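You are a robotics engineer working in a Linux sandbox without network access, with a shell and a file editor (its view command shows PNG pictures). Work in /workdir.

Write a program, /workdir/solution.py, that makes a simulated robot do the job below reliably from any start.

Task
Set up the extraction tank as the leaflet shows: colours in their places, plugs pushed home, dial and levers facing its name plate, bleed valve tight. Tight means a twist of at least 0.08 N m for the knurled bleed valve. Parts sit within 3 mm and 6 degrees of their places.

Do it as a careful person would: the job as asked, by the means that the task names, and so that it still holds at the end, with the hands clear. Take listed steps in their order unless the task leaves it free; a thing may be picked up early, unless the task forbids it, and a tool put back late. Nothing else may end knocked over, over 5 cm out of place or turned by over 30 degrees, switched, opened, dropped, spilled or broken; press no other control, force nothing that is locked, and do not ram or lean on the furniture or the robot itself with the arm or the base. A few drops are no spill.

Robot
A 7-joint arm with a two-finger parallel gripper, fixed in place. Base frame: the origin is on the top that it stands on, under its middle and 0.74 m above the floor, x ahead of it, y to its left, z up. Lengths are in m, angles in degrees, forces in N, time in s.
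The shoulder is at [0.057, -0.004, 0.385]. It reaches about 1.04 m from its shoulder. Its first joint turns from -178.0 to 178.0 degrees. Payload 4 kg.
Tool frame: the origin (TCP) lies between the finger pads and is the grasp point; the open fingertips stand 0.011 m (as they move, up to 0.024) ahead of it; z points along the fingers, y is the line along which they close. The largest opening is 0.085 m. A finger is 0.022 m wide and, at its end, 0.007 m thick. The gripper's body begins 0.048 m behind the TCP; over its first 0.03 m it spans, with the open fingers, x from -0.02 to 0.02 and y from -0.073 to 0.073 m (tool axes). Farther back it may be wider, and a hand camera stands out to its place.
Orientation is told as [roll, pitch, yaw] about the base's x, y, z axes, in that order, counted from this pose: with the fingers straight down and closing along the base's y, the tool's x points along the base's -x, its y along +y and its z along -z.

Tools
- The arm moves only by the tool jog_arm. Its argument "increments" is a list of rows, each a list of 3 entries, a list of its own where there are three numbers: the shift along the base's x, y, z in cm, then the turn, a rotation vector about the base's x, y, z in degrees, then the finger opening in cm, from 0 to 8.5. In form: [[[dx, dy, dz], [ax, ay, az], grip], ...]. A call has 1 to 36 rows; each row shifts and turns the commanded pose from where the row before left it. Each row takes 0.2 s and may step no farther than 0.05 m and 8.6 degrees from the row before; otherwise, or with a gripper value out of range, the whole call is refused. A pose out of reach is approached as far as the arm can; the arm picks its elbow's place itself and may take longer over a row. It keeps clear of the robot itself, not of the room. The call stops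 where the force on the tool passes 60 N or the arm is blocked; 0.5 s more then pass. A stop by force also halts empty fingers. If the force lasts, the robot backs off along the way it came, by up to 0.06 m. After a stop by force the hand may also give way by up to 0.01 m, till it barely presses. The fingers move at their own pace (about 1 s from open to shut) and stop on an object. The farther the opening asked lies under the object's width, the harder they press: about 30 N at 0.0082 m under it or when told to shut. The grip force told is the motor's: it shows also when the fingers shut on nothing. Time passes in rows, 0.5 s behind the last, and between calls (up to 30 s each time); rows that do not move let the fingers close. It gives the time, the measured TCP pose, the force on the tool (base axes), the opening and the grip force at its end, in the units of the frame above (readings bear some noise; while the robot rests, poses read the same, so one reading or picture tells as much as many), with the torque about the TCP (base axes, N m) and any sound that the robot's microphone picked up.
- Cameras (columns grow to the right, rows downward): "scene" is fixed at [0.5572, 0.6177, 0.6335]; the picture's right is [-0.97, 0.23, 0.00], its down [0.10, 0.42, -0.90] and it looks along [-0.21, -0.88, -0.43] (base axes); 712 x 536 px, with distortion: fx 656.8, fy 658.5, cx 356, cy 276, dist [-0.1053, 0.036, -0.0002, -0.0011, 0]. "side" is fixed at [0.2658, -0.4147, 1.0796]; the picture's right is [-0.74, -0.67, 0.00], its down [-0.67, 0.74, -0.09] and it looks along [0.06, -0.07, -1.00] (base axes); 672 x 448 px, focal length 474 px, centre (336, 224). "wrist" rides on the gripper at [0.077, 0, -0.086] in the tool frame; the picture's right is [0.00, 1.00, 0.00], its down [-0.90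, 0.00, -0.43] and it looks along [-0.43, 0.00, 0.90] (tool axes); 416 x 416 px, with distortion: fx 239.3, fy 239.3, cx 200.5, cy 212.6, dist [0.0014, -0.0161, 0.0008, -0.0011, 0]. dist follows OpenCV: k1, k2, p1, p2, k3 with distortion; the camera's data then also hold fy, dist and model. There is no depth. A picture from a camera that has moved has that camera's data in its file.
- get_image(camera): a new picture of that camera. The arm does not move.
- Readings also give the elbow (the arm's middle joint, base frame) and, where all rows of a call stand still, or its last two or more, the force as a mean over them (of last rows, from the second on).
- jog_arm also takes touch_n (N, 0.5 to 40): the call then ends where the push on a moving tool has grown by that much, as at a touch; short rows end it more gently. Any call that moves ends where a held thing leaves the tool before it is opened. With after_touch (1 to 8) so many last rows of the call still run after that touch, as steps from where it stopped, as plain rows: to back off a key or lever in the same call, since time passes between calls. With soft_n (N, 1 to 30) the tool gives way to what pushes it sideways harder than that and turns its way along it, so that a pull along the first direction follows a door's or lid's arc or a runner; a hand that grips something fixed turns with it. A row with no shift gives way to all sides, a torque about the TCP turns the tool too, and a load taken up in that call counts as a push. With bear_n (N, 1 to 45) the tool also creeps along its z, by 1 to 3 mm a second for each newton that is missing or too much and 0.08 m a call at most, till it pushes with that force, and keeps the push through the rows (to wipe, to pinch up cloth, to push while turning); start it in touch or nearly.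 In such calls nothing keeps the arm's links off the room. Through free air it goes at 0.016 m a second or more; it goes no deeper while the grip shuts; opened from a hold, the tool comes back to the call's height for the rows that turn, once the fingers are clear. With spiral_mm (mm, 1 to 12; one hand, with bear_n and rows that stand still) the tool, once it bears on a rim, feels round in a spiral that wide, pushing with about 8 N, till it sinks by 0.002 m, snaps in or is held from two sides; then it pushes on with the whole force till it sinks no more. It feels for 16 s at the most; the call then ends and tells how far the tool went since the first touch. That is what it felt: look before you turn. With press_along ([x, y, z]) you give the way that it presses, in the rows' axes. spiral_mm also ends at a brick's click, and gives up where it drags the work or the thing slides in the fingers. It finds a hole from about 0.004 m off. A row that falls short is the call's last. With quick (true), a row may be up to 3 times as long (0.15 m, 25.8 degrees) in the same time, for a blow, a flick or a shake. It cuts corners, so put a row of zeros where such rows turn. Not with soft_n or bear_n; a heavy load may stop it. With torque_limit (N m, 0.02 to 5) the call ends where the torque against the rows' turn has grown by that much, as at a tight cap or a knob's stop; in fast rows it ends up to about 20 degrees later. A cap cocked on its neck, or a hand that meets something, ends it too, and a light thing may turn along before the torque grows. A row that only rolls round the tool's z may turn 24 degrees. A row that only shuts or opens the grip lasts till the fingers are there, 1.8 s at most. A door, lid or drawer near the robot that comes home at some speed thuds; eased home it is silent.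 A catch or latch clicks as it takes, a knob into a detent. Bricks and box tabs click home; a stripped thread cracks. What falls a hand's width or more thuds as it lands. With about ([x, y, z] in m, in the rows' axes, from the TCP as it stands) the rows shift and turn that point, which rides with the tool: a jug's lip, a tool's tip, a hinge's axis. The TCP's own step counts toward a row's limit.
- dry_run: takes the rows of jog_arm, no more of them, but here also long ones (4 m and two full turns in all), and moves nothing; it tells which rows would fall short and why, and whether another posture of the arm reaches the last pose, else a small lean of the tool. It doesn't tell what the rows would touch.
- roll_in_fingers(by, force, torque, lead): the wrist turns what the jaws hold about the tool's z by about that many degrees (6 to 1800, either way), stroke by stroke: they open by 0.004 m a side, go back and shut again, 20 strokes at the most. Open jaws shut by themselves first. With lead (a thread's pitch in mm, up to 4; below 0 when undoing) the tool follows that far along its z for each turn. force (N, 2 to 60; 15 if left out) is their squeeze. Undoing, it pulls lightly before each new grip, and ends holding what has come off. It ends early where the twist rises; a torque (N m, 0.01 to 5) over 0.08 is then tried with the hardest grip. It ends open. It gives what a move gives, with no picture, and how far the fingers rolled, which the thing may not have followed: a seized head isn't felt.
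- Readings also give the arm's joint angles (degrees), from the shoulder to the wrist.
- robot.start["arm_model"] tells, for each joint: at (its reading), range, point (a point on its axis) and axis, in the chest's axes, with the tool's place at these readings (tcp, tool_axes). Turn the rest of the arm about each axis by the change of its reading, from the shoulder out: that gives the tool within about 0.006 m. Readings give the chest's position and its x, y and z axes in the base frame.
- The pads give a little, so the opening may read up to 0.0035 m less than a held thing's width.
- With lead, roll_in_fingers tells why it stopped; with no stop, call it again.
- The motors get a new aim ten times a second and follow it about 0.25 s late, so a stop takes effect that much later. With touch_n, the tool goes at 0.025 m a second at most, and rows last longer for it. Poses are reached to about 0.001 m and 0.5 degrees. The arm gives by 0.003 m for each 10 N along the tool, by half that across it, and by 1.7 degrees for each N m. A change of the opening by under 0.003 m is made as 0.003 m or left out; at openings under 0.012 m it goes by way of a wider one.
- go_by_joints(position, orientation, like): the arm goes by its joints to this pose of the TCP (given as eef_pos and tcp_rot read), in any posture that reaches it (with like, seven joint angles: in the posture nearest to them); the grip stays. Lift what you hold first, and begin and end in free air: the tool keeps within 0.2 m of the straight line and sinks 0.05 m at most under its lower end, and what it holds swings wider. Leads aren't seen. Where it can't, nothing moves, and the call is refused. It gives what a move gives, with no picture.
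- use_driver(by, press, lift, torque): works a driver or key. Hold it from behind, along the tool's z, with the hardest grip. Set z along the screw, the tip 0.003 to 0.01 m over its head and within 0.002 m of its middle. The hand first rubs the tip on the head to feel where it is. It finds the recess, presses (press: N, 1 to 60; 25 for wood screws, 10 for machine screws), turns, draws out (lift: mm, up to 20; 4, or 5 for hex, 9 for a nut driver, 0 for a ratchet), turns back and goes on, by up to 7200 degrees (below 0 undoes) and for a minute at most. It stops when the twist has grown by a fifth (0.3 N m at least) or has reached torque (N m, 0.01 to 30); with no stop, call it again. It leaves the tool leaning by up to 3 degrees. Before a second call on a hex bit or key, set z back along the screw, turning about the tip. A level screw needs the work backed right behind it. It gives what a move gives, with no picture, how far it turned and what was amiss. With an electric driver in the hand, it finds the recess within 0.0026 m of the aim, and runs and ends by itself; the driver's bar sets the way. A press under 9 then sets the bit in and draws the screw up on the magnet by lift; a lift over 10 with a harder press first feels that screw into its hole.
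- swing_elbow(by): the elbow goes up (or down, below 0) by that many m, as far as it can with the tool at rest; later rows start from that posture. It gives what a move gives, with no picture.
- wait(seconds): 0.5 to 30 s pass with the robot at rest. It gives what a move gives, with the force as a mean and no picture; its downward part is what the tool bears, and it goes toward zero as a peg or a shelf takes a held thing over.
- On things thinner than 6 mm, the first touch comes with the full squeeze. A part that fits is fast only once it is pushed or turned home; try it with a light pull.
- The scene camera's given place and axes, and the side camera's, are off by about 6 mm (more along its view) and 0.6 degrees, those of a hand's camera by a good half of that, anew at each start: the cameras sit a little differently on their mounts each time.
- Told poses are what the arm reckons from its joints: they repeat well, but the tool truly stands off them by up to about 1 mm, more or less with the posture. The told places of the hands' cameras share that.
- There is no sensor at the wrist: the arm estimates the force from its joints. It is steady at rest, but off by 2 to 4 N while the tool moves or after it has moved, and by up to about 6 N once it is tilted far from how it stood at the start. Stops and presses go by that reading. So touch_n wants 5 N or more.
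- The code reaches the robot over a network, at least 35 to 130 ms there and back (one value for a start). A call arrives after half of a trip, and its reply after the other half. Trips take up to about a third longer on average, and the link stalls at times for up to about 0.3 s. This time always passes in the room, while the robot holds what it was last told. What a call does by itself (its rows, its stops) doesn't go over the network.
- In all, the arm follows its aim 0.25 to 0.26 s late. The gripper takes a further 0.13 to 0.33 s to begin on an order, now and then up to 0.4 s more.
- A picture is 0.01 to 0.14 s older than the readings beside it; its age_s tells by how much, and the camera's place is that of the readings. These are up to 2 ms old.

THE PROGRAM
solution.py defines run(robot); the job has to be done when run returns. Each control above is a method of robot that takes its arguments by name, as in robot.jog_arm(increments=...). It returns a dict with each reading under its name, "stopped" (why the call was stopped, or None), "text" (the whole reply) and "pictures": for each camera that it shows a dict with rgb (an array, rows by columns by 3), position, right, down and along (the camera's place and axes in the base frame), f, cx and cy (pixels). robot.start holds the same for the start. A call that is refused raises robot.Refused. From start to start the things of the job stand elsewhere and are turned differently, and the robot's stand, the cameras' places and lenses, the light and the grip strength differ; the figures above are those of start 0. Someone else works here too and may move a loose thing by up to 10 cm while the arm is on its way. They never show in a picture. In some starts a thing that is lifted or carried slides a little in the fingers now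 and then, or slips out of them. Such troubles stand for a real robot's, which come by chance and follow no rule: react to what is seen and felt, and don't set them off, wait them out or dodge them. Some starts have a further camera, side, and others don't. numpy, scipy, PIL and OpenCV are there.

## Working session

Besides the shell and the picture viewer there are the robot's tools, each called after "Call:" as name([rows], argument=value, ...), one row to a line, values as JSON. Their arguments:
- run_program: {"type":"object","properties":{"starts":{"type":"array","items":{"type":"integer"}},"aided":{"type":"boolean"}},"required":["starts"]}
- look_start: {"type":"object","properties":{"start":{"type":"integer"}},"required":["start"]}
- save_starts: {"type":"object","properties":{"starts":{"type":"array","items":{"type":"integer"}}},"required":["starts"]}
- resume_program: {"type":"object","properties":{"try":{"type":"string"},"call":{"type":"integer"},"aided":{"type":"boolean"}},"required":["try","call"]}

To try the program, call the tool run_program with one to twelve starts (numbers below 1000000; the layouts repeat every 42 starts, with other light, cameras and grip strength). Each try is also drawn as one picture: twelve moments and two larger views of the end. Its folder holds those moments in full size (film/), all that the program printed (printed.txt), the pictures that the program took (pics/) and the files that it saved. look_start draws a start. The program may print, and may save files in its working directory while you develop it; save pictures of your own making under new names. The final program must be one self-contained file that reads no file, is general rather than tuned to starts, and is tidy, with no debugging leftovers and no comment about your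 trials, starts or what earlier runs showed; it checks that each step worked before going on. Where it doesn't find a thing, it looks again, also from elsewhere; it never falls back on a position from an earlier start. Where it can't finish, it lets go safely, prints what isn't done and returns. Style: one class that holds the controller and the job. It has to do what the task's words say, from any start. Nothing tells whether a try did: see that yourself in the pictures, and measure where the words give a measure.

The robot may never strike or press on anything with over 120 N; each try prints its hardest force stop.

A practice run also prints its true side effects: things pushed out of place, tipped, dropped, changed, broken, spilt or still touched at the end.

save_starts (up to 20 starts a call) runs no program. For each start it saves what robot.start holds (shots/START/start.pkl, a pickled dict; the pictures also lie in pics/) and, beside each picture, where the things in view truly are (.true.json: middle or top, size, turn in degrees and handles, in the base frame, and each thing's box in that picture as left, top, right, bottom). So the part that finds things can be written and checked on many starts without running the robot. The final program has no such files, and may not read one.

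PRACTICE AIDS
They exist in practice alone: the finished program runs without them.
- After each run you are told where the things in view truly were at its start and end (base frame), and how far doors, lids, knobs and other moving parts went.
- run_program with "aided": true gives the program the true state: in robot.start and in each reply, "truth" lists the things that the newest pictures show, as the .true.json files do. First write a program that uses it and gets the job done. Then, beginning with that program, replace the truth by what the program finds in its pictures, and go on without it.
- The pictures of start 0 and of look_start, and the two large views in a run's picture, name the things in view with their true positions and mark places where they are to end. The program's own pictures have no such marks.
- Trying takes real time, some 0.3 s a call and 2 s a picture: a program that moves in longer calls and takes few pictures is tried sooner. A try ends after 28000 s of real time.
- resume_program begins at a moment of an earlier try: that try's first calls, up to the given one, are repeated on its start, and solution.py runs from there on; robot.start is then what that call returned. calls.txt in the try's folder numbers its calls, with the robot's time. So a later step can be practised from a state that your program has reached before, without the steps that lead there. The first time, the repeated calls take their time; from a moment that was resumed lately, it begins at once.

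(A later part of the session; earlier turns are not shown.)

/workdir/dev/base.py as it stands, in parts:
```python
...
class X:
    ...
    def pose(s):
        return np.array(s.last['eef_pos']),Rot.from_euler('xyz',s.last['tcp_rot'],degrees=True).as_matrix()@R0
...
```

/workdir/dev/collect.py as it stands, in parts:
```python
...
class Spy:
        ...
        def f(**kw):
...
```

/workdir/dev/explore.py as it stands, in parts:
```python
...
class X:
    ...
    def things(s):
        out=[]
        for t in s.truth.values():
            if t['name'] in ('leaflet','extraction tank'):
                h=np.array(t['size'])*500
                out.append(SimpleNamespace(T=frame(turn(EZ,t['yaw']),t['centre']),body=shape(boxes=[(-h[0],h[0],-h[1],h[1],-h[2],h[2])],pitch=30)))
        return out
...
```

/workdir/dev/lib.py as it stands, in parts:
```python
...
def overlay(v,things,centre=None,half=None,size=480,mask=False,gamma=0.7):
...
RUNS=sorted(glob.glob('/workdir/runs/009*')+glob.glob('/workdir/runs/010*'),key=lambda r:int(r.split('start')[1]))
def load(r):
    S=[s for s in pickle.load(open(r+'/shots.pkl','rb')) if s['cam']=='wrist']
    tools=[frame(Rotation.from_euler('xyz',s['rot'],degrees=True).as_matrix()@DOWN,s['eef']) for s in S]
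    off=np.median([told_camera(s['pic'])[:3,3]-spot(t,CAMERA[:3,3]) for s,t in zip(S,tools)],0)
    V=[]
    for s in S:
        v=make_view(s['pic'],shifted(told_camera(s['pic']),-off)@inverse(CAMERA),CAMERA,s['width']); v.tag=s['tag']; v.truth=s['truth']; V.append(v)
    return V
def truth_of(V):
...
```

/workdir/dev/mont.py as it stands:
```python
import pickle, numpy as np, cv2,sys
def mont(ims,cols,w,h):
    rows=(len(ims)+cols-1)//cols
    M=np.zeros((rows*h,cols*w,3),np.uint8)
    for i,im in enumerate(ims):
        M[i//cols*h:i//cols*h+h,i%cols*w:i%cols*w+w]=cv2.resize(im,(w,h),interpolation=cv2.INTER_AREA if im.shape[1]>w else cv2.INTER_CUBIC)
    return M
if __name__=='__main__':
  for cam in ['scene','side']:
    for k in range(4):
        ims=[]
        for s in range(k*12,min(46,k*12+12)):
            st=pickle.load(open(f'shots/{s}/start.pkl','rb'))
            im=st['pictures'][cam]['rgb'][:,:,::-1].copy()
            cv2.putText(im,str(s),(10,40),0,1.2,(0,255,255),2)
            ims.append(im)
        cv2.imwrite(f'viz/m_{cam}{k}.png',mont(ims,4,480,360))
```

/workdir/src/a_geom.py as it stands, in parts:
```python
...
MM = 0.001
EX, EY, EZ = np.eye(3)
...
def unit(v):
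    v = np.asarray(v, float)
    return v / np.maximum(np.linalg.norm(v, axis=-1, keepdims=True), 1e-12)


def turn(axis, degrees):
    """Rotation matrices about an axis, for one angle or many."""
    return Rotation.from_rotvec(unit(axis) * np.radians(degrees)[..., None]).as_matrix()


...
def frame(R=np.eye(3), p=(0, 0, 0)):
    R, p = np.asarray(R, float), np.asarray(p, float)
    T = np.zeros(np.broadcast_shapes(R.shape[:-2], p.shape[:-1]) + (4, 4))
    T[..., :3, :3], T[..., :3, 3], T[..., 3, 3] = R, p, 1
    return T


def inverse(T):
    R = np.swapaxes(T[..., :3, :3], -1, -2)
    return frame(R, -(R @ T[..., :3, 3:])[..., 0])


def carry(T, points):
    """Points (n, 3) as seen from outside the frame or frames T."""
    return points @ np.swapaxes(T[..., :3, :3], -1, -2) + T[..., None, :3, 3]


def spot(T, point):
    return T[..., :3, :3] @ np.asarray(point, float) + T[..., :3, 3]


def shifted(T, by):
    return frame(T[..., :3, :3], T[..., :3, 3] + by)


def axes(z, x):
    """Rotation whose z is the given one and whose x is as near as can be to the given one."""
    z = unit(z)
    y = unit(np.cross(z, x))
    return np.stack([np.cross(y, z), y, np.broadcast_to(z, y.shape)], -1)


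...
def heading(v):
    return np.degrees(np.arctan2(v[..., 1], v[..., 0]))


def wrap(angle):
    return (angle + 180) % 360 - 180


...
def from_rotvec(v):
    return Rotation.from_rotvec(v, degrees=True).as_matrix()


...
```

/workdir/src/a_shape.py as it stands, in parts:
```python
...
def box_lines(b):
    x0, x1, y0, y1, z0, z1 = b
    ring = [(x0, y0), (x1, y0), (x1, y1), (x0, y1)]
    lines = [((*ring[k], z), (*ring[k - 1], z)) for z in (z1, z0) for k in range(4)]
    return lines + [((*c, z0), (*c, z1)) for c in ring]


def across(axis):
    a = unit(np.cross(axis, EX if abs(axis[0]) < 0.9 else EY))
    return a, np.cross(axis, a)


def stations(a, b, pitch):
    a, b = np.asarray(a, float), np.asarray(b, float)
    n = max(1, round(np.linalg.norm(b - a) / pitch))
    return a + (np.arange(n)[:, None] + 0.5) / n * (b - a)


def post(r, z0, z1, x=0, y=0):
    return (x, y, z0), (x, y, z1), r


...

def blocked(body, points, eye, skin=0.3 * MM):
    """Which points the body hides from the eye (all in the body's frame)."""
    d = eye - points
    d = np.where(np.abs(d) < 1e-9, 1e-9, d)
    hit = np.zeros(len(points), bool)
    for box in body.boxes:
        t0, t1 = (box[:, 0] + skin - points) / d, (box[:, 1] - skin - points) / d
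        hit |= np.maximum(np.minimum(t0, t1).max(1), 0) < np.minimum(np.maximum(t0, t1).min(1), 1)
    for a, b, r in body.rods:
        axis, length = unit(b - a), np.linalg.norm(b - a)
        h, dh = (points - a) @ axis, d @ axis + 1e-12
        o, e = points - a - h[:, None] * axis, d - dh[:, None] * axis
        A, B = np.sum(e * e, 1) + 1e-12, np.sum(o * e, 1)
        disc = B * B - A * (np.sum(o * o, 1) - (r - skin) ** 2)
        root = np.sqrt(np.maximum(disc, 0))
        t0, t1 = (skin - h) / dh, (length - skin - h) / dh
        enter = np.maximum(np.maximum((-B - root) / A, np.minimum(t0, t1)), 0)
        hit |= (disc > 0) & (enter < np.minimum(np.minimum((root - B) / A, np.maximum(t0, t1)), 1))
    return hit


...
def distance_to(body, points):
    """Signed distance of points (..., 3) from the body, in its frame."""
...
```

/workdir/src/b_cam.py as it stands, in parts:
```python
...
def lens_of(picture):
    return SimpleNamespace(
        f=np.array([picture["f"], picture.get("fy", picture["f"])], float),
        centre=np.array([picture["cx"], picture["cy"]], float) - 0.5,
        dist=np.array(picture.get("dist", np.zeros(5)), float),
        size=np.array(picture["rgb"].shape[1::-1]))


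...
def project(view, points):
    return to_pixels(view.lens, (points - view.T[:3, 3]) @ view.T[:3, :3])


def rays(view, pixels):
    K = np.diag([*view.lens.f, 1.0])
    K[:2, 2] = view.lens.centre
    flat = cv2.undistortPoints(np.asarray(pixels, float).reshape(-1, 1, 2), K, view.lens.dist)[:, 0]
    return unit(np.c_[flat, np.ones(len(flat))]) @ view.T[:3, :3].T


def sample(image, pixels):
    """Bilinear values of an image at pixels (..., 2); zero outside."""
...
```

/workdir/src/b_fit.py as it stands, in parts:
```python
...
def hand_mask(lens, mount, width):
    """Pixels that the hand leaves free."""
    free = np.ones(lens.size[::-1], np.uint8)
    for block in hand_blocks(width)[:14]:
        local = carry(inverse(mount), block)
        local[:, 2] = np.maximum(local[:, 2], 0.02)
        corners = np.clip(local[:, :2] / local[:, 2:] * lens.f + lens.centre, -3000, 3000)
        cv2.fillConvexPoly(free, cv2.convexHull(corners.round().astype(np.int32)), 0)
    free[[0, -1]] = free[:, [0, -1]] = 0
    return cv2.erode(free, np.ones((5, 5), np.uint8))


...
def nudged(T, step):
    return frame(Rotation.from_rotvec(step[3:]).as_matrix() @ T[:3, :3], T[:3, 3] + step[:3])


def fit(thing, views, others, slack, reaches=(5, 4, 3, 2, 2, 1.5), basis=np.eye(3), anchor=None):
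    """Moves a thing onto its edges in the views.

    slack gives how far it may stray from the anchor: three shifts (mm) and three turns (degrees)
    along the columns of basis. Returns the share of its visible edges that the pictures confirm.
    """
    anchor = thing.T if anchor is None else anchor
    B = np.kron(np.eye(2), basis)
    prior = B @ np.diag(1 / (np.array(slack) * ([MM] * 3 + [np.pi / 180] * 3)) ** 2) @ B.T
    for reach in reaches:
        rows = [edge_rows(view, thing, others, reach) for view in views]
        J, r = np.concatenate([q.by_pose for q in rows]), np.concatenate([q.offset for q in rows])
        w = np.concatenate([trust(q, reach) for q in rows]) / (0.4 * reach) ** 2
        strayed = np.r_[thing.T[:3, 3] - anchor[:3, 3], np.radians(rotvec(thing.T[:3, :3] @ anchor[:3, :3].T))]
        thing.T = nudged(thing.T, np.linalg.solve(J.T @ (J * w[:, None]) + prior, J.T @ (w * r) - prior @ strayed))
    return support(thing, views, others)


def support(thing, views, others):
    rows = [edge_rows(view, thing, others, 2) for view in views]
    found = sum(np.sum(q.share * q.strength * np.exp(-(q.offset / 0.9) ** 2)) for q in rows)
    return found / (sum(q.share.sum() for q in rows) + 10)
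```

View /workdir/viz/a.png

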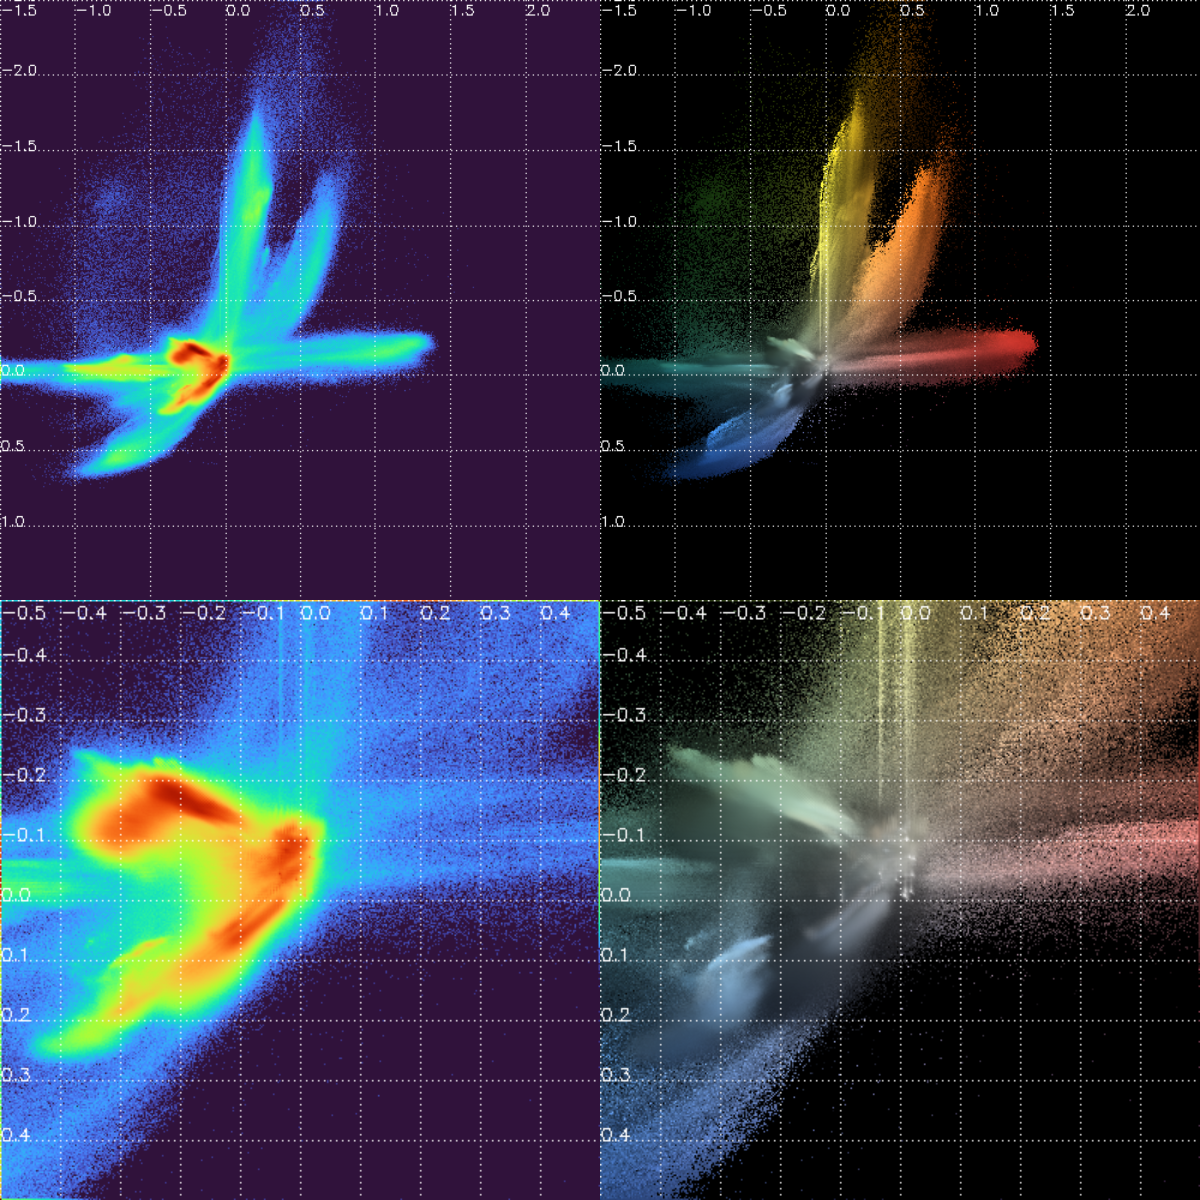

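```bash
cd /workdir; python3 - <<'E'
s=open('src/a_shape.py').read()
a=s.index('def post('); b=s.index('def blocked(')
s=s[:a]+'''def post(r, z0, z1, colour=None, x=0, y=0):
    return (x, y, z0), (x, y, z1), r, colour


def rim_lines(x, y, z):
    return box_lines((-x, x, -y, y, z, z))[:4]


def skin_of(boxes, rods, pitch):
    """Patches of the coloured surfaces: rows of place, outward normal times area, and colour."""
    patches = []
    for *box, colour in boxes:
        low, high = np.reshape(box, (3, 2)).T
        for k in range(3):
            i, j = (k + 1) % 3, (k + 2) % 3
            us, vs = (stations([low[m]], [high[m]], pitch)[:, 0] for m in (i, j))
            area = (high - low)[i] * (high - low)[j] / len(us) / len(vs)
            patches += [(np.roll([level, u, v], k), sign * area * np.eye(3)[k], colour)
                        for level, sign in ((low[k], -1), (high[k], 1)) for u in us for v in vs]
    for a, b, r, colour in rods:
        axis, centres = unit(np.subtract(b, a)), stations(a, b, pitch)
        angles = stations([0], [2 * np.pi], min(pitch / r, 1.0))
        outward = np.cos(angles) * across(axis)[0] + np.sin(angles) * across(axis)[1]
        area = 2 * np.pi * r * np.linalg.norm(np.subtract(b, a)) / len(centres) / len(angles)
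        patches += [(c + r * n, area * n, colour) for c in centres for n in outward]
        patches += [(end + 0.7 * r * n, sign * np.pi * r * r / len(angles) * axis, colour)
                    for end, sign in ((a, -1), (b, 1)) for n in outward]
    return patches


def shape(boxes=(), rods=(), rings=(), lines=(), glass=(), patches=(), pitch=1.5, **facts):
    """A body made of coloured boxes and rods, with further rings, lines and patches on it."""
    body = SimpleNamespace(
        boxes=np.array([b[:6] for b in boxes], float).reshape(-1, 3, 2) * MM,
        glass=np.array(glass, float).reshape(-1, 3, 2) * MM,
        rods=[(np.array(a) * MM, np.array(b) * MM, r * MM) for a, b, r, _ in rods], pitch=pitch * MM, **facts)
    rings = [(np.array(c[:3], float), np.array(c[4] if len(c) > 4 else EZ, float), c[3]) for c in rings]
    rings += [(np.array(end), unit(np.subtract(b, a)), r) for a, b, r, _ in rods for end in (a, b)]
    points, tangents = [], []
    for a, b in list(lines) + [line for box in boxes for line in box_lines(box[:6])]:
        points.append(stations(a, b, pitch))
        tangents.append(np.tile(unit(np.subtract(b, a)), (len(points[-1]), 1)))
    for centre, axis, r in rings:
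        angle = stations([0], [2 * np.pi], min(pitch, 2.0) / r)
        a, b = across(axis)
        points.append(centre + r * (np.cos(angle) * a + np.sin(angle) * b))
        tangents.append(np.cos(angle) * b - np.sin(angle) * a)
    body.points, body.tangents = np.concatenate(points) * MM, np.concatenate(tangents)
    body.middle = (body.points.min(0) + body.points.max(0)) / 2
    body.size = np.linalg.norm(body.points - body.middle, axis=1).max()
    skin = [p for p in skin_of(boxes, rods, max(6, body.size / MM / 5)) + list(patches) if p[2]]
    if skin:
        place, normal = (np.array([p[k] for p in skin], float) for k in (0, 1))
        bare = distance_to(body, (place + 0.2 * unit(normal)) * MM) > 0
        body.paint = SimpleNamespace(points=place[bare] * MM, normals=normal[bare],
                                     colours=np.array([p[2] for p in skin])[bare])
    return body


'''+s[b:]
open('src/a_shape.py','w').write(s)
E
cat > src/b_search.py <<'E'


# ---------------------------------------------------------------- finding things by their colours

def ramp(value, soft):
    return np.clip(0.5 + value / (2 * soft), 0, 1)


def tints(image):
    logs = np.log(image.astype(np.float32) + 4)
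    return logs[..., [0, 2]] - logs[..., 1:2]


def colour_cast(views):
    """The camera's tint, taken from the green table top."""
    found = np.concatenate([tints(v.image)[(v.free > 0) & (np.abs(v.image.max(2) - 138) < 108)] for v in views])
    green = -found.sum(1)
    low, high = np.percentile(green, [60, 90])
    return np.median(found[(green > low) & (green < high)], 0) + np.float32([0.2, 0.12])


def colour_maps(view, cast):
    """For each colour's name, how much each pixel looks like it (0 to 1)."""
    u, v = np.moveaxis(tints(view.image) - cast, -1, 0)
    hue, depth = np.degrees(np.arctan2(v, u)), np.hypot(u, v)
    maps = {name: ramp(half - np.abs(wrap(hue - at)), 4) * ramp(depth - least, 0.3 * least)
            for name, (at, half, least) in HUES.items()}
    maps["table"] = ramp(-u - v - 0.17, 0.05) * ramp(0.5 - depth, 0.05) * ramp(-v + 0.01, 0.03)
    maps["grey"] = ramp(0.17 - np.abs(u + v), 0.05) * ramp(0.36 - depth, 0.06)
    bright = view.image.mean(2)
    around = cv2.medianBlur(np.where(view.free > 0, bright, np.median(bright)).astype(np.uint8), 71)
    light = np.log((bright + 8) / (around + 8.0))
    maps["white"] = maps["grey"] * ramp(light + 0.12, 0.3) * ramp(0.3 - (v - u), 0.15)
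    maps["black"] = ramp(-light - 0.3, 0.25) * ramp(0.4 - depth, 0.1) * ramp(0.3 - np.abs(u + v), 0.1)
    return {name: (m * view.free).astype(np.float32) for name, m in maps.items()}


def likeness(body, poses, views):
    """How well the body's colours agree with the views at each of many poses (0 to 1)."""
    paint, total = body.paint, 0
    names = np.unique(paint.colours)
    for name in names:
        points, normals = (a[paint.colours == name].astype(np.float32) for a in (paint.points, paint.normals))
        agreed, seen = 0, 0.1 * np.linalg.norm(normals, axis=1).sum()
        for view in views:
            T = (inverse(view.T) @ poses).astype(np.float32)
            local = carry(T, points)
            depth = np.maximum(local[..., 2], 0.02)
            pixels = local[..., :2] / depth[..., None] * view.lens.f + view.lens.centre
            facing = np.einsum("nij,nij->ni", normals @ np.swapaxes(T[:, :3, :3], 1, 2), local)
            weight = np.maximum(-facing / depth, 0) * sample(view.free, pixels)
            agreed += np.sum(weight * sample(view.maps[name], pixels), 1)
            seen += weight.sum(1)
        total += agreed / seen
    return total / len(names)


def spread_out(places, scores, apart, most):
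    """Indices of the best places that keep apart from each other."""
    chosen, open_ = [], np.ones(len(scores), bool)
    while open_.any() and len(chosen) < most:
        chosen.append(np.where(open_, scores, -np.inf).argmax())
        open_ &= np.linalg.norm(places - places[chosen[-1]], axis=1) > apart
    return np.array(chosen, int)


def sightings(body, views, heights, allowed, most):
    """Points in the room at which the views agree on the body's telling colour."""
    name, places = body.mark[0], []
    for view in views:
        blur = body.mark[2] * MM * view.lens.f[0] / view.T[2, 3]
        smooth = cv2.GaussianBlur(view.maps[name], (0, 0), max(0.4 * blur, 0.7))
        peaks = (smooth >= cv2.dilate(smooth, np.ones((int(blur) // 2 * 2 + 3,) * 2))) & (smooth > 0.2)
        pixels = np.argwhere(peaks)[:, ::-1]
        if len(pixels):
            pixels = pixels[spread_out(pixels, smooth[peaks], blur, 60)]
            sight = rays(view, pixels)
            sight = sight[sight[:, 2] < -0.2]
            places += [view.T[:3, 3] + sight * (z - view.T[2, 3]) / sight[:, 2:] for z in heights]
    places = np.concatenate(places or [np.zeros((0, 3))])
    places = places[allowed(places)]
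    if not len(places):
        return places
    near = places[:, None] + 0.5 * body.mark[2] * MM * np.array([EZ, EX, -EX, EY, -EY])
    votes = sum(sample(v.maps[name], project(v, near)).mean(1) for v in views)
    votes /= sum(sample(v.free, project(v, near)).mean(1) for v in views) + 0.5
    chosen = spread_out(places, votes, 1.5 * body.mark[2] * MM, most)
    return places[chosen[votes[chosen] > 0.25 * votes.max()]]


def landmarks(body, poses):
    """Points by which two poses of a body are told apart, as one row for each pose."""
    offsets = np.array([-EZ, EZ] if body.round else [-EZ, EZ, EY]) * body.size * 0.7
    return carry(poses, body.middle + offsets).reshape(len(poses), -1)


def climb(body, poses, views, shift, twist, chance, steps=8):
    """Improves the likeness of each pose by ever smaller random changes."""
    for scale in np.geomspace(1, 0.15, steps):
        jitter = chance.normal(size=(len(poses), 20, 6)) * scale * np.r_[shift, twist]
        jitter[:, 0] = 0
        R = from_rotvec(jitter[..., 3:].reshape(-1, 3)).reshape(len(poses), -1, 3, 3) @ poses[:, None, :3, :3]
        pivot = spot(poses, body.mark[1] * MM)[:, None] + jitter[..., :3] * MM
        trials = frame(R, pivot - R @ (body.mark[1] * MM))
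        scores = likeness(body, trials.reshape(-1, 4, 4), views).reshape(len(poses), -1)
        poses = trials[np.arange(len(poses)), scores.argmax(1)]
    return poses, scores.max(1)
E
cat > src/c_parts.py <<'E'


# ---------------------------------------------------------------- the robot and the things of the job

WIDE = 0.085
CAMERA = frame(axes([-0.4301, 0, 0.9027], EY), [0.077, 0, -0.087])
STAND = shape(boxes=[(-200, 143, -118, 235, 0, 118, None)], pitch=200,
              rods=[post(60, 0, 290), post(30, 0, 1200, x=-50, y=175)])
HUES = {"red": (-8, 20, 0.33), "orange": (-55, 16, 0.42), "yellow": (-87, 15, 0.4),
        "blue": (140, 16, 0.52), "teal": (180, 16, 0.52)}


def make_view(picture, tool, mount, width):
    lens = lens_of(picture)
    return SimpleNamespace(lens=lens, tool=tool, T=tool @ mount, rgb=picture["rgb"], width=width,
                           image=cv2.GaussianBlur(picture["rgb"].astype(np.float32), (0, 0), 0.5),
                           free=hand_mask(lens, mount, width))
E
cat > dev/models.py <<'E'
D=dict(tr=9,ti=7.6,tb0=30,tb1=45,tbr=9.2,
 ctr=2.9,ctl=9,cr=9,cc=12,cb0=41,cb1=63,cbr=9.3,cf=11,cfz=69,ci=7.6,ch=71,
 str=2.9,stl=9,sr=7.3,sh=35,si=3.3,sz=20,ss=2.5,p0=11.5,p1=18.5,pz0=11.5,pz1=28.5,pw=2.2,
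 gr=21,gw=10,gz=46,gd=19,gs=4.5,gh0=13,gh1=20,ghr=6.5,gn=4,
 vr=13,v0=17,vs=5,vh=29)
def tube(d,c='red'): return shape(rods=[post(d['tr'],0,50),post(d['tbr'],d['tb0'],d['tb1'],c)],rings=[(0,0,50,d['ti'])],round=True,mark=(c,np.array([0,0,37.]),8))
def cart(d,c='red'): return shape(rods=[post(d['ctr'],0,d['ctl'],'white'),post(d['cr'],d['cc'],d['cfz'],'white'),post(d['cbr'],d['cb0'],d['cb1'],c),post(d['cf'],d['cfz'],d['ch'])],rings=[(0,0,d['ch'],d['ci'])],round=True,mark=(c,np.array([0,0,52.]),8))
def cock(d): return shape(rods=[post(d['str'],0,d['stl'],'white'),post(d['sr'],d['stl'],d['sh'],'white'),((0,-6,d['sz']),(0,-d['p0'],d['sz']),d['ss'],None)],boxes=[(-d['pw'],d['pw'],-d['p1'],-d['p0'],d['pz0'],d['pz1'],'orange')],rings=[(0,0,d['sh'],d['si'])],round=False,mark=('orange',np.array([0,-15,20.]),4))
def gauge(d): return shape(rods=[post(d['gs'],0,d['gh0'],'yellow'),post(d['ghr'],d['gh0'],d['gh1'],'yellow'),post(d['gn'],d['gh1'],27),((0,-d['gw'],d['gz']),(0,d['gw'],d['gz']),d['gr'],'black'),((0,-d['gw']-.3,d['gz']),(0,-d['gw'],d['gz']),d['gd'],'white')],round=False,mark=('black',np.array([0,0,46.]),12))
def valve(d): return shape(rods=[post(d['vs'],0,d['v0']),post(d['vr'],d['v0'],d['vh'],'yellow')],round=True,mark=('yellow',np.array([0,0,26.]),10))
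def halo(x,y,n=8): return [(p,EZ*100,'table') for a,b in rim_lines(x,y,0) for p in stations(a,b,25)]
TANK=shape(boxes=[(-88,88,-50,50,0,9,'grey')],lines=rim_lines(88,50,72)+rim_lines(80,42,72),patches=halo(100,62),pitch=4,round=False,mark=('grey',np.array([0,0,9.]),60))
RACK=shape(boxes=[(-79,79,-41,41,0,3.5,'white'),(-66,66,-16,16,3.5,30,'white')],rings=[(x,0,30,9.8) for x in(-46,0,46)],pitch=4,round=False,mark=('white',np.array([0,0,15.]),45))
LID=shape(boxes=[(-88,88,-50,50,8,16,'teal'),(-62,62,-13,13,16,30,'teal')],rods=[post(9.7,16,30,'yellow',x,33) for x in(-66,66)],rings=[(x,0,30,3.4) for x in(-46,0,46)]+[(-66,33,30,5.3),(66,33,30,5.6)],pitch=4,round=False,mark=('teal',np.array([0,0,20.]),55))
BOARD=shape(boxes=[(-85,85,-120,120,0,6,'grey'),(-72,72,-105,50,6,20,'grey'),(-72,72,64,106,6,24,'grey')],rings=[(x,y,20,3.5) for x in(-50,0,50) for y in(28,-25)]+[(x,85,24,10) for x in(-50,0,50)]+[(-40,-85,20,4.8)],patches=halo(100,135),pitch=4,round=False,mark=('grey',np.array([0,0,15.]),100))
E
cat > dev/t_big.py <<'E'
exec(open('/workdir/dev/lib.py').read()); exec(open('/workdir/dev/models.py').read())
ims=[]; rng=np.random.default_rng(0)
for r in RUNS:
    V=load(r)[:8]; TR=truth_of(load(r)); cast=colour_cast(V[:3]); V=V[:3]
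    for v in V: v.maps=colour_maps(v,cast)
    out=[]; things=[]
    for name,body,z in (('cartridge board',BOARD,0),('extraction tank',TANK,0),('teal tank lid',LID,.006),('white tube rack',RACK,.006)):
        t0=time.time()
        ok=lambda p:(np.hypot(p[:,0],p[:,1])<1.1)&(np.hypot(p[:,0],p[:,1])>0.2)
        P=sightings(body,V,[z+body.mark[1][2]*MM],ok,40)
        R=turn(EZ,np.arange(0,360,20)); poses=frame(R[None],P[:,None]-body.mark[1]*MM).reshape(-1,4,4)
        sc=likeness(body,poses,V); k=spread_out(landmarks(body,poses),sc,0.08,10)
        poses,sc=climb(body,poses[k],V,[15,15,0],[0,0,10],rng)
        res=[]
        for T in poses[np.argsort(-sc)[:6]]:
            for flip in (0,180):
                t=SimpleNamespace(body=body,T=T@frame(turn(EZ,flip)))
                s=fit(t,V,[],[20,20,.01,.01,.01,10],reaches=(8,6,4,3,2,2)); res.append((s,likeness(body,t.T[None],V)[0],t))
        res.sort(key=lambda a:-a[0]-a[1]); s,l,t=res[0]; tr=TR[name]
        e=np.linalg.norm(t.T[:2,3]-tr['centre'][:2])
        alt=[a for a in res if np.linalg.norm(a[2].T[:2,3]-t.T[:2,3])>0.04]
        out.append('%s e%.0f y%.0f %.2f/%.2f alt %s %.1fs'%(name.split()[-1],e/MM,wrap(heading(t.T[:3,0])-tr['yaw']),s,l,'%.2f/%.2f'%alt[0][:2] if alt else '-',time.time()-t0)); things.append(t)
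    print(r[-7:],' | '.join(out))
    if len(ims)<8:
        v=load(r)[3]; m=colour_maps(v,cast); cols=dict(red=(0,0,255),orange=(0,128,255),yellow=(0,255,255),blue=(255,0,0),teal=(160,160,0),table=(0,90,0),white=(255,255,255),black=(255,0,255))
        ims+= [v.rgb[:,:,::-1],np.clip(sum(m[k][...,None]*np.array(c) for k,c in cols.items()),0,255).astype(np.uint8)]
cv2.imwrite('/workdir/viz/a.png',mont(ims,4,416,416))
E
python3 dev/t_big.py
```

```text
_start0 board e11 y-0 0.37/0.85 alt 0.17/0.76 0.5s | tank e3 y-180 0.50/0.83 alt 0.22/0.68 0.3s | lid e94 y-42 0.21/0.24 alt 0.34/0.11 0.3s | rack e184 y-112 0.24/0.79 alt 0.15/0.73 0.3s
_start2 board e15 y-0 0.29/0.83 alt 0.09/0.75 0.5s | tank e5 y180 0.53/0.84 alt 0.20/0.70 0.3s | lid e7 y-1 0.68/0.61 alt 0.13/0.30 0.4s | rack e392 y-3 0.30/0.53 alt 0.21/0.60 0.2s
_start7 board e9 y-180 0.27/0.85 alt 0.14/0.76 0.4s | tank e5 y-180 0.55/0.77 alt 0.16/0.76 0.3s | lid e535 y152 0.17/0.30 alt 0.21/0.21 0.3s | rack e406 y174 0.03/0.70 alt 0.03/0.68 0.3s
_start9 board e2 y0 0.46/0.82 alt 0.11/0.74 0.5s | tank e2 y0 0.68/0.84 alt 0.25/0.76 0.3s | lid e5 y0 0.72/0.68 alt 0.17/0.13 0.4s | rack e467 y109 0.23/0.76 alt 0.16/0.71 0.3s
start12 board e6 y-1 0.40/0.81 alt 0.15/0.74 0.5s | tank e3 y-180 0.47/0.84 alt 0.14/0.72 0.3s | lid e0 y-0 0.66/0.70 alt 0.19/0.16 0.4s | rack e448 y123 0.19/0.75 alt 0.01/0.75 0.3s
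start16 board e2 y1 0.43/0.82 alt 0.15/0.78 0.5s | tank e0 y-0 0.57/0.85 alt 0.23/0.75 0.3s | lid e4 y0 0.49/0.41 alt 0.31/0.06 0.3s | rack e309 y100 0.14/0.66 alt 0.00/0.68 0.3s
start22 board e4 y1 0.43/0.83 alt 0.11/0.77 0.5s | tank e2 y180 0.68/0.86 alt 0.18/0.68 0.3s | lid e14 y138 0.15/0.30 alt 0.16/0.28 0.4s | rack e141 y154 0.18/0.72 alt 0.00/0.72 0.3s
start23 board e3 y0 0.47/0.81 alt 0.17/0.71 0.5s | tank e2 y-180 0.55/0.86 alt 0.13/0.76 0.3s | lid e3 y1 0.56/0.47 alt 0.19/0.23 0.4s | rack e220 y60 0.19/0.74 alt 0.16/0.76 0.3s
start24 board e18 y-0 0.24/0.78 alt 0.16/0.72 0.5s | tank e0 y-180 0.72/0.81 alt 0.28/0.69 0.3s | lid e16 y114 0.24/0.33 alt 0.27/0.29 0.4s | rack e212 y-114 0.25/0.76 alt 0.22/0.71 0.2s
start29 board e2 y-0 0.51/0.82 alt 0.11/0.73 0.5s | tank e2 y179 0.50/0.79 alt 0.31/0.79 0.3s | lid e23 y18 0.20/0.32 alt 0.21/0.29 0.4s | rack e544 y-27 0.17/0.73 alt 0.02/0.70 0.3s
start30 board e4 y-0 0.41/0.81 alt - 0.5s | tank e5 y0 0.58/0.84 alt 0.11/0.70 0.3s | lid e4 y-0 0.69/0.65 alt 0.17/0.38 0.4s | rack e574 y77 0.15/0.72 alt 0.10/0.69 0.2s
start33 board e30 y0 0.25/0.76 alt 0.11/0.77 0.5s | tank e8 y-0 0.71/0.79 alt 0.41/0.68 0.3s | lid e9 y-1 0.48/0.31 alt 0.18/0.12 0.4s | rack e252 y-90 0.26/0.70 alt 0.23/0.71 0.2s
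```

View /workdir/viz/a.png

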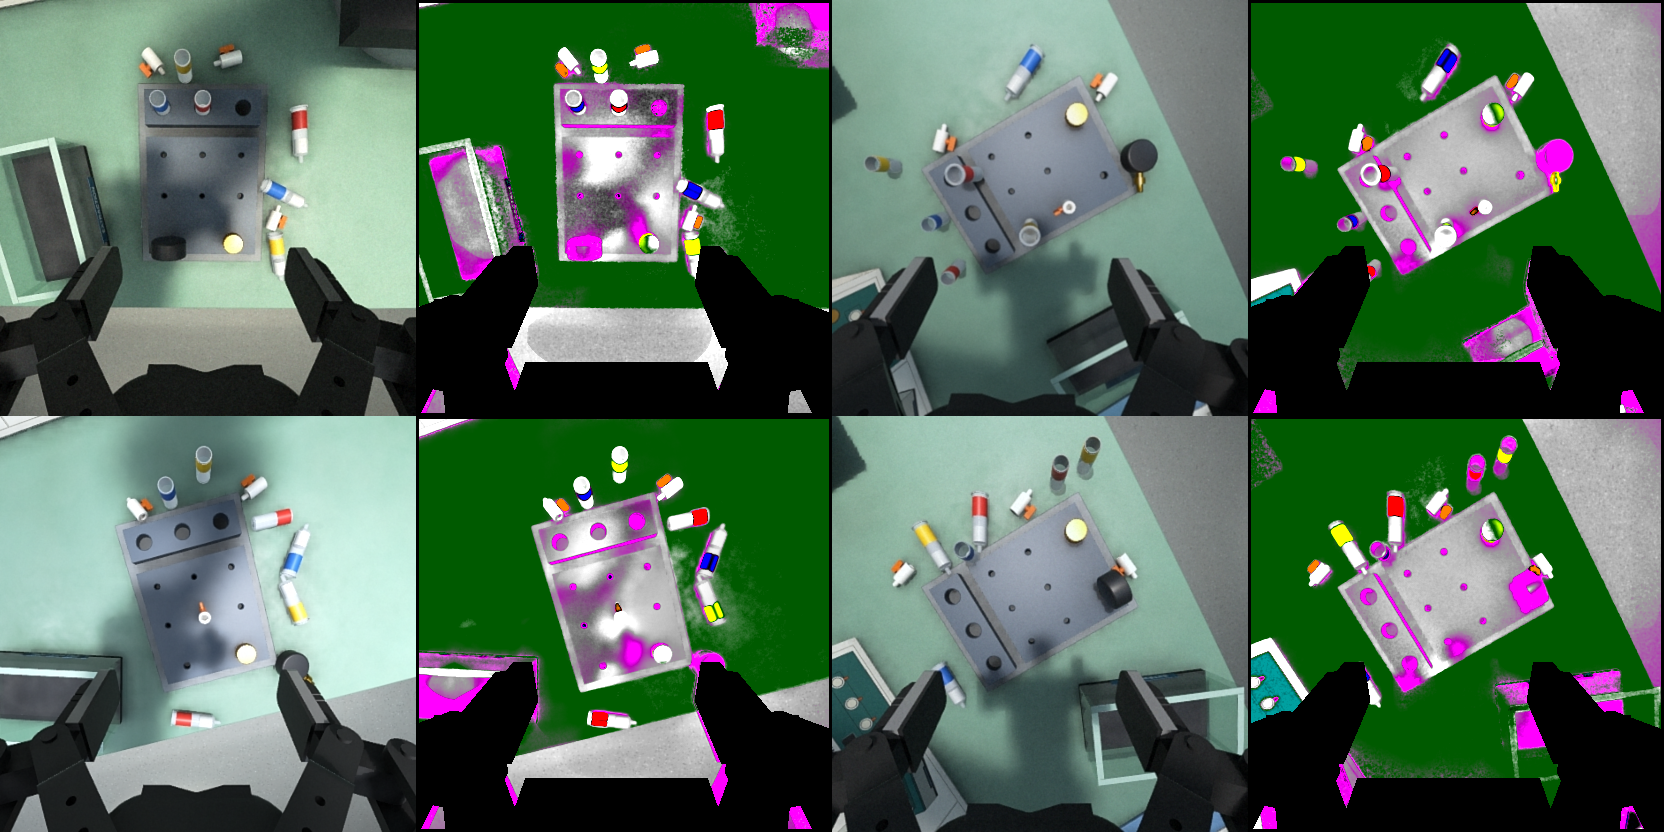

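```bash
cd /workdir; python3 - <<'E'
s=open('src/b_search.py').read()
a=s.index('def sightings('); b=s.index('def landmarks(')
s=s[:a]+'''def sightings(body, views, centre, radius, heights, most):
    """Points round a centre at which the views agree on the body's telling colour."""
    name, _, spacing = body.mark
    steps = np.arange(-radius, radius, 0.6 * spacing * MM)
    places = np.stack(np.meshgrid(centre[0] + steps, centre[1] + steps, heights), -1).reshape(-1, 3)
    places = places[np.linalg.norm(places[:, :2] - centre[:2], axis=1) < radius].astype(np.float32)
    votes, seen = 0, 0.4
    for view in views:
        blur = 0.4 * spacing * MM * view.lens.f[0] / np.linalg.norm(view.T[:3, 3] - centre)
        pixels = pinhole(view, carry(inverse(view.T).astype(np.float32), places))
        votes += sample(cv2.GaussianBlur(view.maps[name], (0, 0), blur), pixels)
        seen += sample(view.free, pixels)
    votes = votes / seen
    strong = votes > max(0.3 * votes.max(), 0.05)
    return places[strong][spread_out(places[strong], votes[strong], spacing * MM, most)].astype(float)


'''+s[b:]
s=s.replace('''            depth = np.maximum(local[..., 2], 0.02)
            pixels = local[..., :2] / depth[..., None] * view.lens.f + view.lens.centre
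''','''            pixels = pinhole(view, local)
''').replace("np.maximum(-facing / depth, 0)","np.maximum(-facing / np.maximum(local[..., 2], 0.02), 0)")
s=s.replace('''def likeness(''','''def pinhole(view, local):
    return local[..., :2] / np.maximum(local[..., 2:], 0.02) * np.float32(view.lens.f) + np.float32(view.lens.centre)


def likeness(''')
s=s.replace('''    paint, total = body.paint, 0
    names = np.unique(paint.colours)
    for name in names:''','''    paint, scores, areas = body.paint, [], []
    for name in np.unique(paint.colours):''').replace('''        agreed, seen = 0, 0.1 * np.linalg.norm(normals, axis=1).sum()
''','''        areas.append(np.linalg.norm(normals, axis=1).sum())
        agreed, seen = 0, 0.1 * areas[-1]
''').replace('''        total += agreed / seen
    return total / len(names)''','''        scores.append(agreed / seen)
    return np.average(scores, 0, np.array(areas) ** 0.3)''')
s=s.replace('''    bright = view''','''    maps["tinted"] = 1 - maps["grey"]
    bright = view''')
s+='''

def merit(thing, views, others):
    return support(thing, views, others) + 0.6 * likeness(thing.body, thing.T[None], views)[0]


def hop(thing, views, others, slack, chance, tries):
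    """Fits a thing again from poses near the best so far, so as not to rest on a wrong edge."""
    best, most = thing.T, merit(thing, views, others)
    for _ in range(tries):
        step = chance.normal(size=6) * slack * np.r_[[0.5 * MM] * 3, [0.3 * np.pi / 180] * 3]
        thing.T = nudged(shifted(best, spot(best, thing.body.middle) - best[:3, 3]), step) @ frame(p=-thing.body.middle)
        fit(thing, views, others, slack, (4, 3, 2, 2))
        score = merit(thing, views, others)
        if score > most:
            best, most = thing.T, score
    thing.T = best
    return most
'''
s=s.replace("body.mark[1] * MM","np.array(body.mark[1]) * MM")
open('src/b_search.py','w').write(s)
s=open('src/b_fit.py').read()
s=s.replace("    free[[0, -1]] = free[:, [0, -1]] = 0\n","    free[0] = free[int(0.83 * len(free)):] = free[:, [0, -1]] = 0\n").replace("np.ones((5, 5), np.uint8))","np.ones((7, 7), np.uint8))")
s=s.replace('''    along the columns of basis. Returns the share of its visible edges that the pictures confirm.
''','''    along the columns of basis.
''').replace('''    return support(thing, views, others)


def support(thing, views, others):
''','''

def support(thing, views, others):
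    """The share of a thing's visible edges that the pictures confirm."""
''')
open('src/b_fit.py','w').write(s)
s=open('dev/models.py').read()
s=s.replace("def halo(x,y,n=8): return [(p,EZ*100,'table')","def halo(x,y,c='table'): return [(p,EZ*(x*y/15),c)").replace("9.]),60)","9.]),20)").replace("pitch=4,round=False,mark=('white',np.array([0,0,15.]),45)","patches=halo(89,51,'tinted'),pitch=4,round=False,mark=('white',np.array([0,0,15.]),20)").replace("20.]),55)","20.]),20)").replace("15.]),100)","15.]),25)").replace("halo(100,62)","halo(98,60)").replace("halo(100,135)","halo(95,130)")
open('dev/models.py','w').write(s)
E
cat > dev/t_big.py <<'E'
exec(open('/workdir/dev/lib.py').read()); exec(open('/workdir/dev/models.py').read())
rng=np.random.default_rng(0)
def find_big(body,V,c,z,others=[]):
    P=sightings(body,V,c,0.55,[z+body.mark[1][2]*MM],900)
    R=turn(EZ,np.arange(0,180,20)); poses=frame(R[None],P[:,None]-body.mark[1]*MM).reshape(-1,4,4)
    sc=likeness(body,poses,V); k=spread_out(landmarks(body,poses),sc,0.08,10)
    poses,sc=climb(body,poses[k],V,[12,12,0],[0,0,8],rng)
    res=[]; sl=np.array([20,20,.01,.01,.01,10])
    for T in poses[np.argsort(-sc)[:5]]:
        for flip in (0,180):
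            t=SimpleNamespace(body=body,T=T@frame(turn(EZ,flip)))
            fit(t,V,others,sl,reaches=(6,4,3,2,2)); res.append([merit(t,V,others),t])
    res.sort(key=lambda a:-a[0])
    for a in res[:3]: a[0]=hop(a[1],V,others,sl,rng,10)
    res.sort(key=lambda a:-a[0]); return res
if __name__=='__main__':
  for r in RUNS:
    V=load(r); TR=truth_of(V); V=V[:3]; cast=colour_cast(V)
    for v in V: v.maps=colour_maps(v,cast)
    out=[]; c=V[0].T[:3,3]*[1,1,0]
    for name,body,z in (('cartridge board',BOARD,0),('extraction tank',TANK,0),('teal tank lid',LID,.006),('white tube rack',RACK,.006)):
        t0=time.time(); res=find_big(body,V,c,z); s,t=res[0]; tr=TR[name]
        e=np.linalg.norm(t.T[:2,3]-tr['centre'][:2])
        alt=[a for a in res if np.linalg.norm(a[1].T[:2,3]-t.T[:2,3])>0.04]
        out.append('%s e%.0f y%.0f %.2f alt %s %.1fs'%(name.split()[-1],e/MM,wrap(heading(t.T[:3,0])-tr['yaw']),s,'%.2f'%alt[0][0] if alt else '-',time.time()-t0))
    print(r[-7:],' | '.join(out))
E
python3 dev/t_big.py
```

```text
_start0 board e53 y1 0.74 alt 0.67 1.1s | tank e6 y-1 1.12 alt 0.64 0.8s | lid e6 y3 0.51 alt 0.32 0.8s | rack e311 y68 0.62 alt 0.59 0.6s
_start2 board e4 y-1 1.04 alt - 1.1s | tank e5 y-0 1.06 alt 0.69 0.7s | lid e7 y-1 1.11 alt - 0.8s | rack e8 y179 1.08 alt 0.55 0.8s
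_start7 board e4 y0 0.93 alt 0.61 1.1s | tank e2 y-0 1.05 alt 0.74 0.8s | lid e570 y-168 0.43 alt 0.38 0.6s | rack e548 y-92 0.64 alt 0.57 0.6s
_start9 board e4 y-0 1.06 alt - 1.0s | tank e3 y-180 1.16 alt 0.70 0.7s | lid e5 y0 1.16 alt - 0.9s | rack e4 y-180 1.24 alt 0.62 0.6s
start12 board e6 y-0 0.94 alt 0.63 1.3s | tank e2 y-179 0.90 alt 0.64 0.9s | lid e0 y-0 1.10 alt - 1.0s | rack e549 y97 0.62 alt 0.58 0.7s
start16 board e0 y-0 1.02 alt 0.66 1.2s | tank e0 y-0 1.06 alt 0.79 0.7s | lid e3 y1 0.92 alt - 0.8s | rack e425 y-161 0.68 alt 0.61 0.6s
start22 board e2 y-0 1.00 alt 0.56 1.1s | tank e2 y-0 1.20 alt 0.58 0.9s | lid e1 y0 0.80 alt 0.30 0.9s | rack e574 y-29 0.71 alt 0.56 0.6s
start23 board e3 y1 0.94 alt 0.66 1.1s | tank e2 y-180 1.06 alt 0.63 0.8s | lid e3 y1 0.80 alt 0.33 0.9s | rack e681 y32 0.60 alt 0.59 0.5s
start24 board e1 y-0 1.13 alt 0.66 1.0s | tank e1 y0 1.18 alt 0.75 0.7s | lid e2 y-0 1.05 alt 0.43 0.9s | rack e203 y66 0.67 alt 0.64 0.5s
start29 board e2 y-0 1.02 alt 0.60 1.1s | tank e2 y180 1.07 alt 0.78 0.8s | lid e2 y-0 0.91 alt - 0.9s | rack e170 y-52 0.67 alt 0.57 0.5s
start30 board e4 y-1 0.90 alt 0.59 1.1s | tank e5 y-180 1.12 alt 0.64 0.8s | lid e4 y-0 1.13 alt - 0.8s | rack e5 y-179 1.05 alt 0.55 0.6s
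start33 board e17 y179 0.73 alt 0.58 1.1s | tank e8 y180 1.19 alt 0.63 0.9s | lid e10 y-0 0.66 alt 0.35 1.0s | rack e221 y-90 0.72 alt 0.70 0.5s
```

```bash
cd /workdir; cat > /tmp/t.py <<'E'
exec(open('/workdir/dev/lib.py').read()); exec(open('/workdir/dev/models.py').read())
ims=[]
for r in [RUNS[k] for k in (0,2,4,9)]:
    V=load(r); TR=truth_of(V); V=V[:3]; cast=colour_cast(V)
    for v in V: v.maps=colour_maps(v,cast)
    th=[]
    for name,body,z in (('cartridge board',BOARD,0),('teal tank lid',LID,.006),('white tube rack',RACK,.006)):
        tr=TR[name]; t=SimpleNamespace(body=body,T=frame(turn(EZ,tr['yaw']),[*tr['centre'][:2],z])); th.append(t)
        print(r[-7:],name,[round(float(likeness(body,t.T[None],[v])[0]),2) for v in V],[round(support(t,[v],[]),2) for v in V])
    v=V[1]; m=v.maps; cols=dict(red=(0,0,255),orange=(0,128,255),yellow=(0,255,255),blue=(255,0,0),teal=(160,160,0),table=(0,90,0),white=(255,255,255),black=(255,0,255))
    ims+= [overlay(v,th,size=416),np.clip(sum(m[k][...,None]*np.array(c) for k,c in cols.items()),0,255).astype(np.uint8)]
cv2.imwrite('/workdir/viz/a.png',mont(ims,4,416,416))
E
python3 /tmp/t.py
```

```text
_start0 cartridge board [0.74, 0.0, 0.77] [np.float64(0.39), np.float64(0.0), np.float64(0.27)]
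_start0 teal tank lid [0.2, 0.24, 0.0] [np.float64(0.36), np.float64(0.41), np.float64(0.0)]
_start0 white tube rack [0.53, 0.6, 0.0] [np.float64(0.39), np.float64(0.26), np.float64(0.0)]
_start7 cartridge board [0.72, 0.44, 0.72] [np.float64(0.32), np.float64(0.15), np.float64(0.31)]
_start7 teal tank lid [0.24, 0.19, 0.0] [np.float64(0.4), np.float64(0.38), np.float64(0.0)]
_start7 white tube rack [0.36, 0.46, 0.0] [np.float64(0.5), np.float64(0.61), np.float64(0.0)]
start12 cartridge board [0.72, 0.37, 0.75] [np.float64(0.32), np.float64(0.21), np.float64(0.4)]
start12 teal tank lid [0.66, 0.66, 0.0] [np.float64(0.75), np.float64(0.55), np.float64(0.0)]
start12 white tube rack [0.42, 0.5, 0.0] [np.float64(0.71), np.float64(0.61), np.float64(0.0)]
start29 cartridge board [0.74, 0.36, 0.75] [np.float64(0.5), np.float64(0.51), np.float64(0.38)]
start29 teal tank lid [0.21, 0.58, 0.0] [np.float64(0.5), np.float64(0.57), np.float64(0.0)]
start29 white tube rack [0.17, 0.56, 0.0] [np.float64(0.31), np.float64(0.56), np.float64(0.0)]
```

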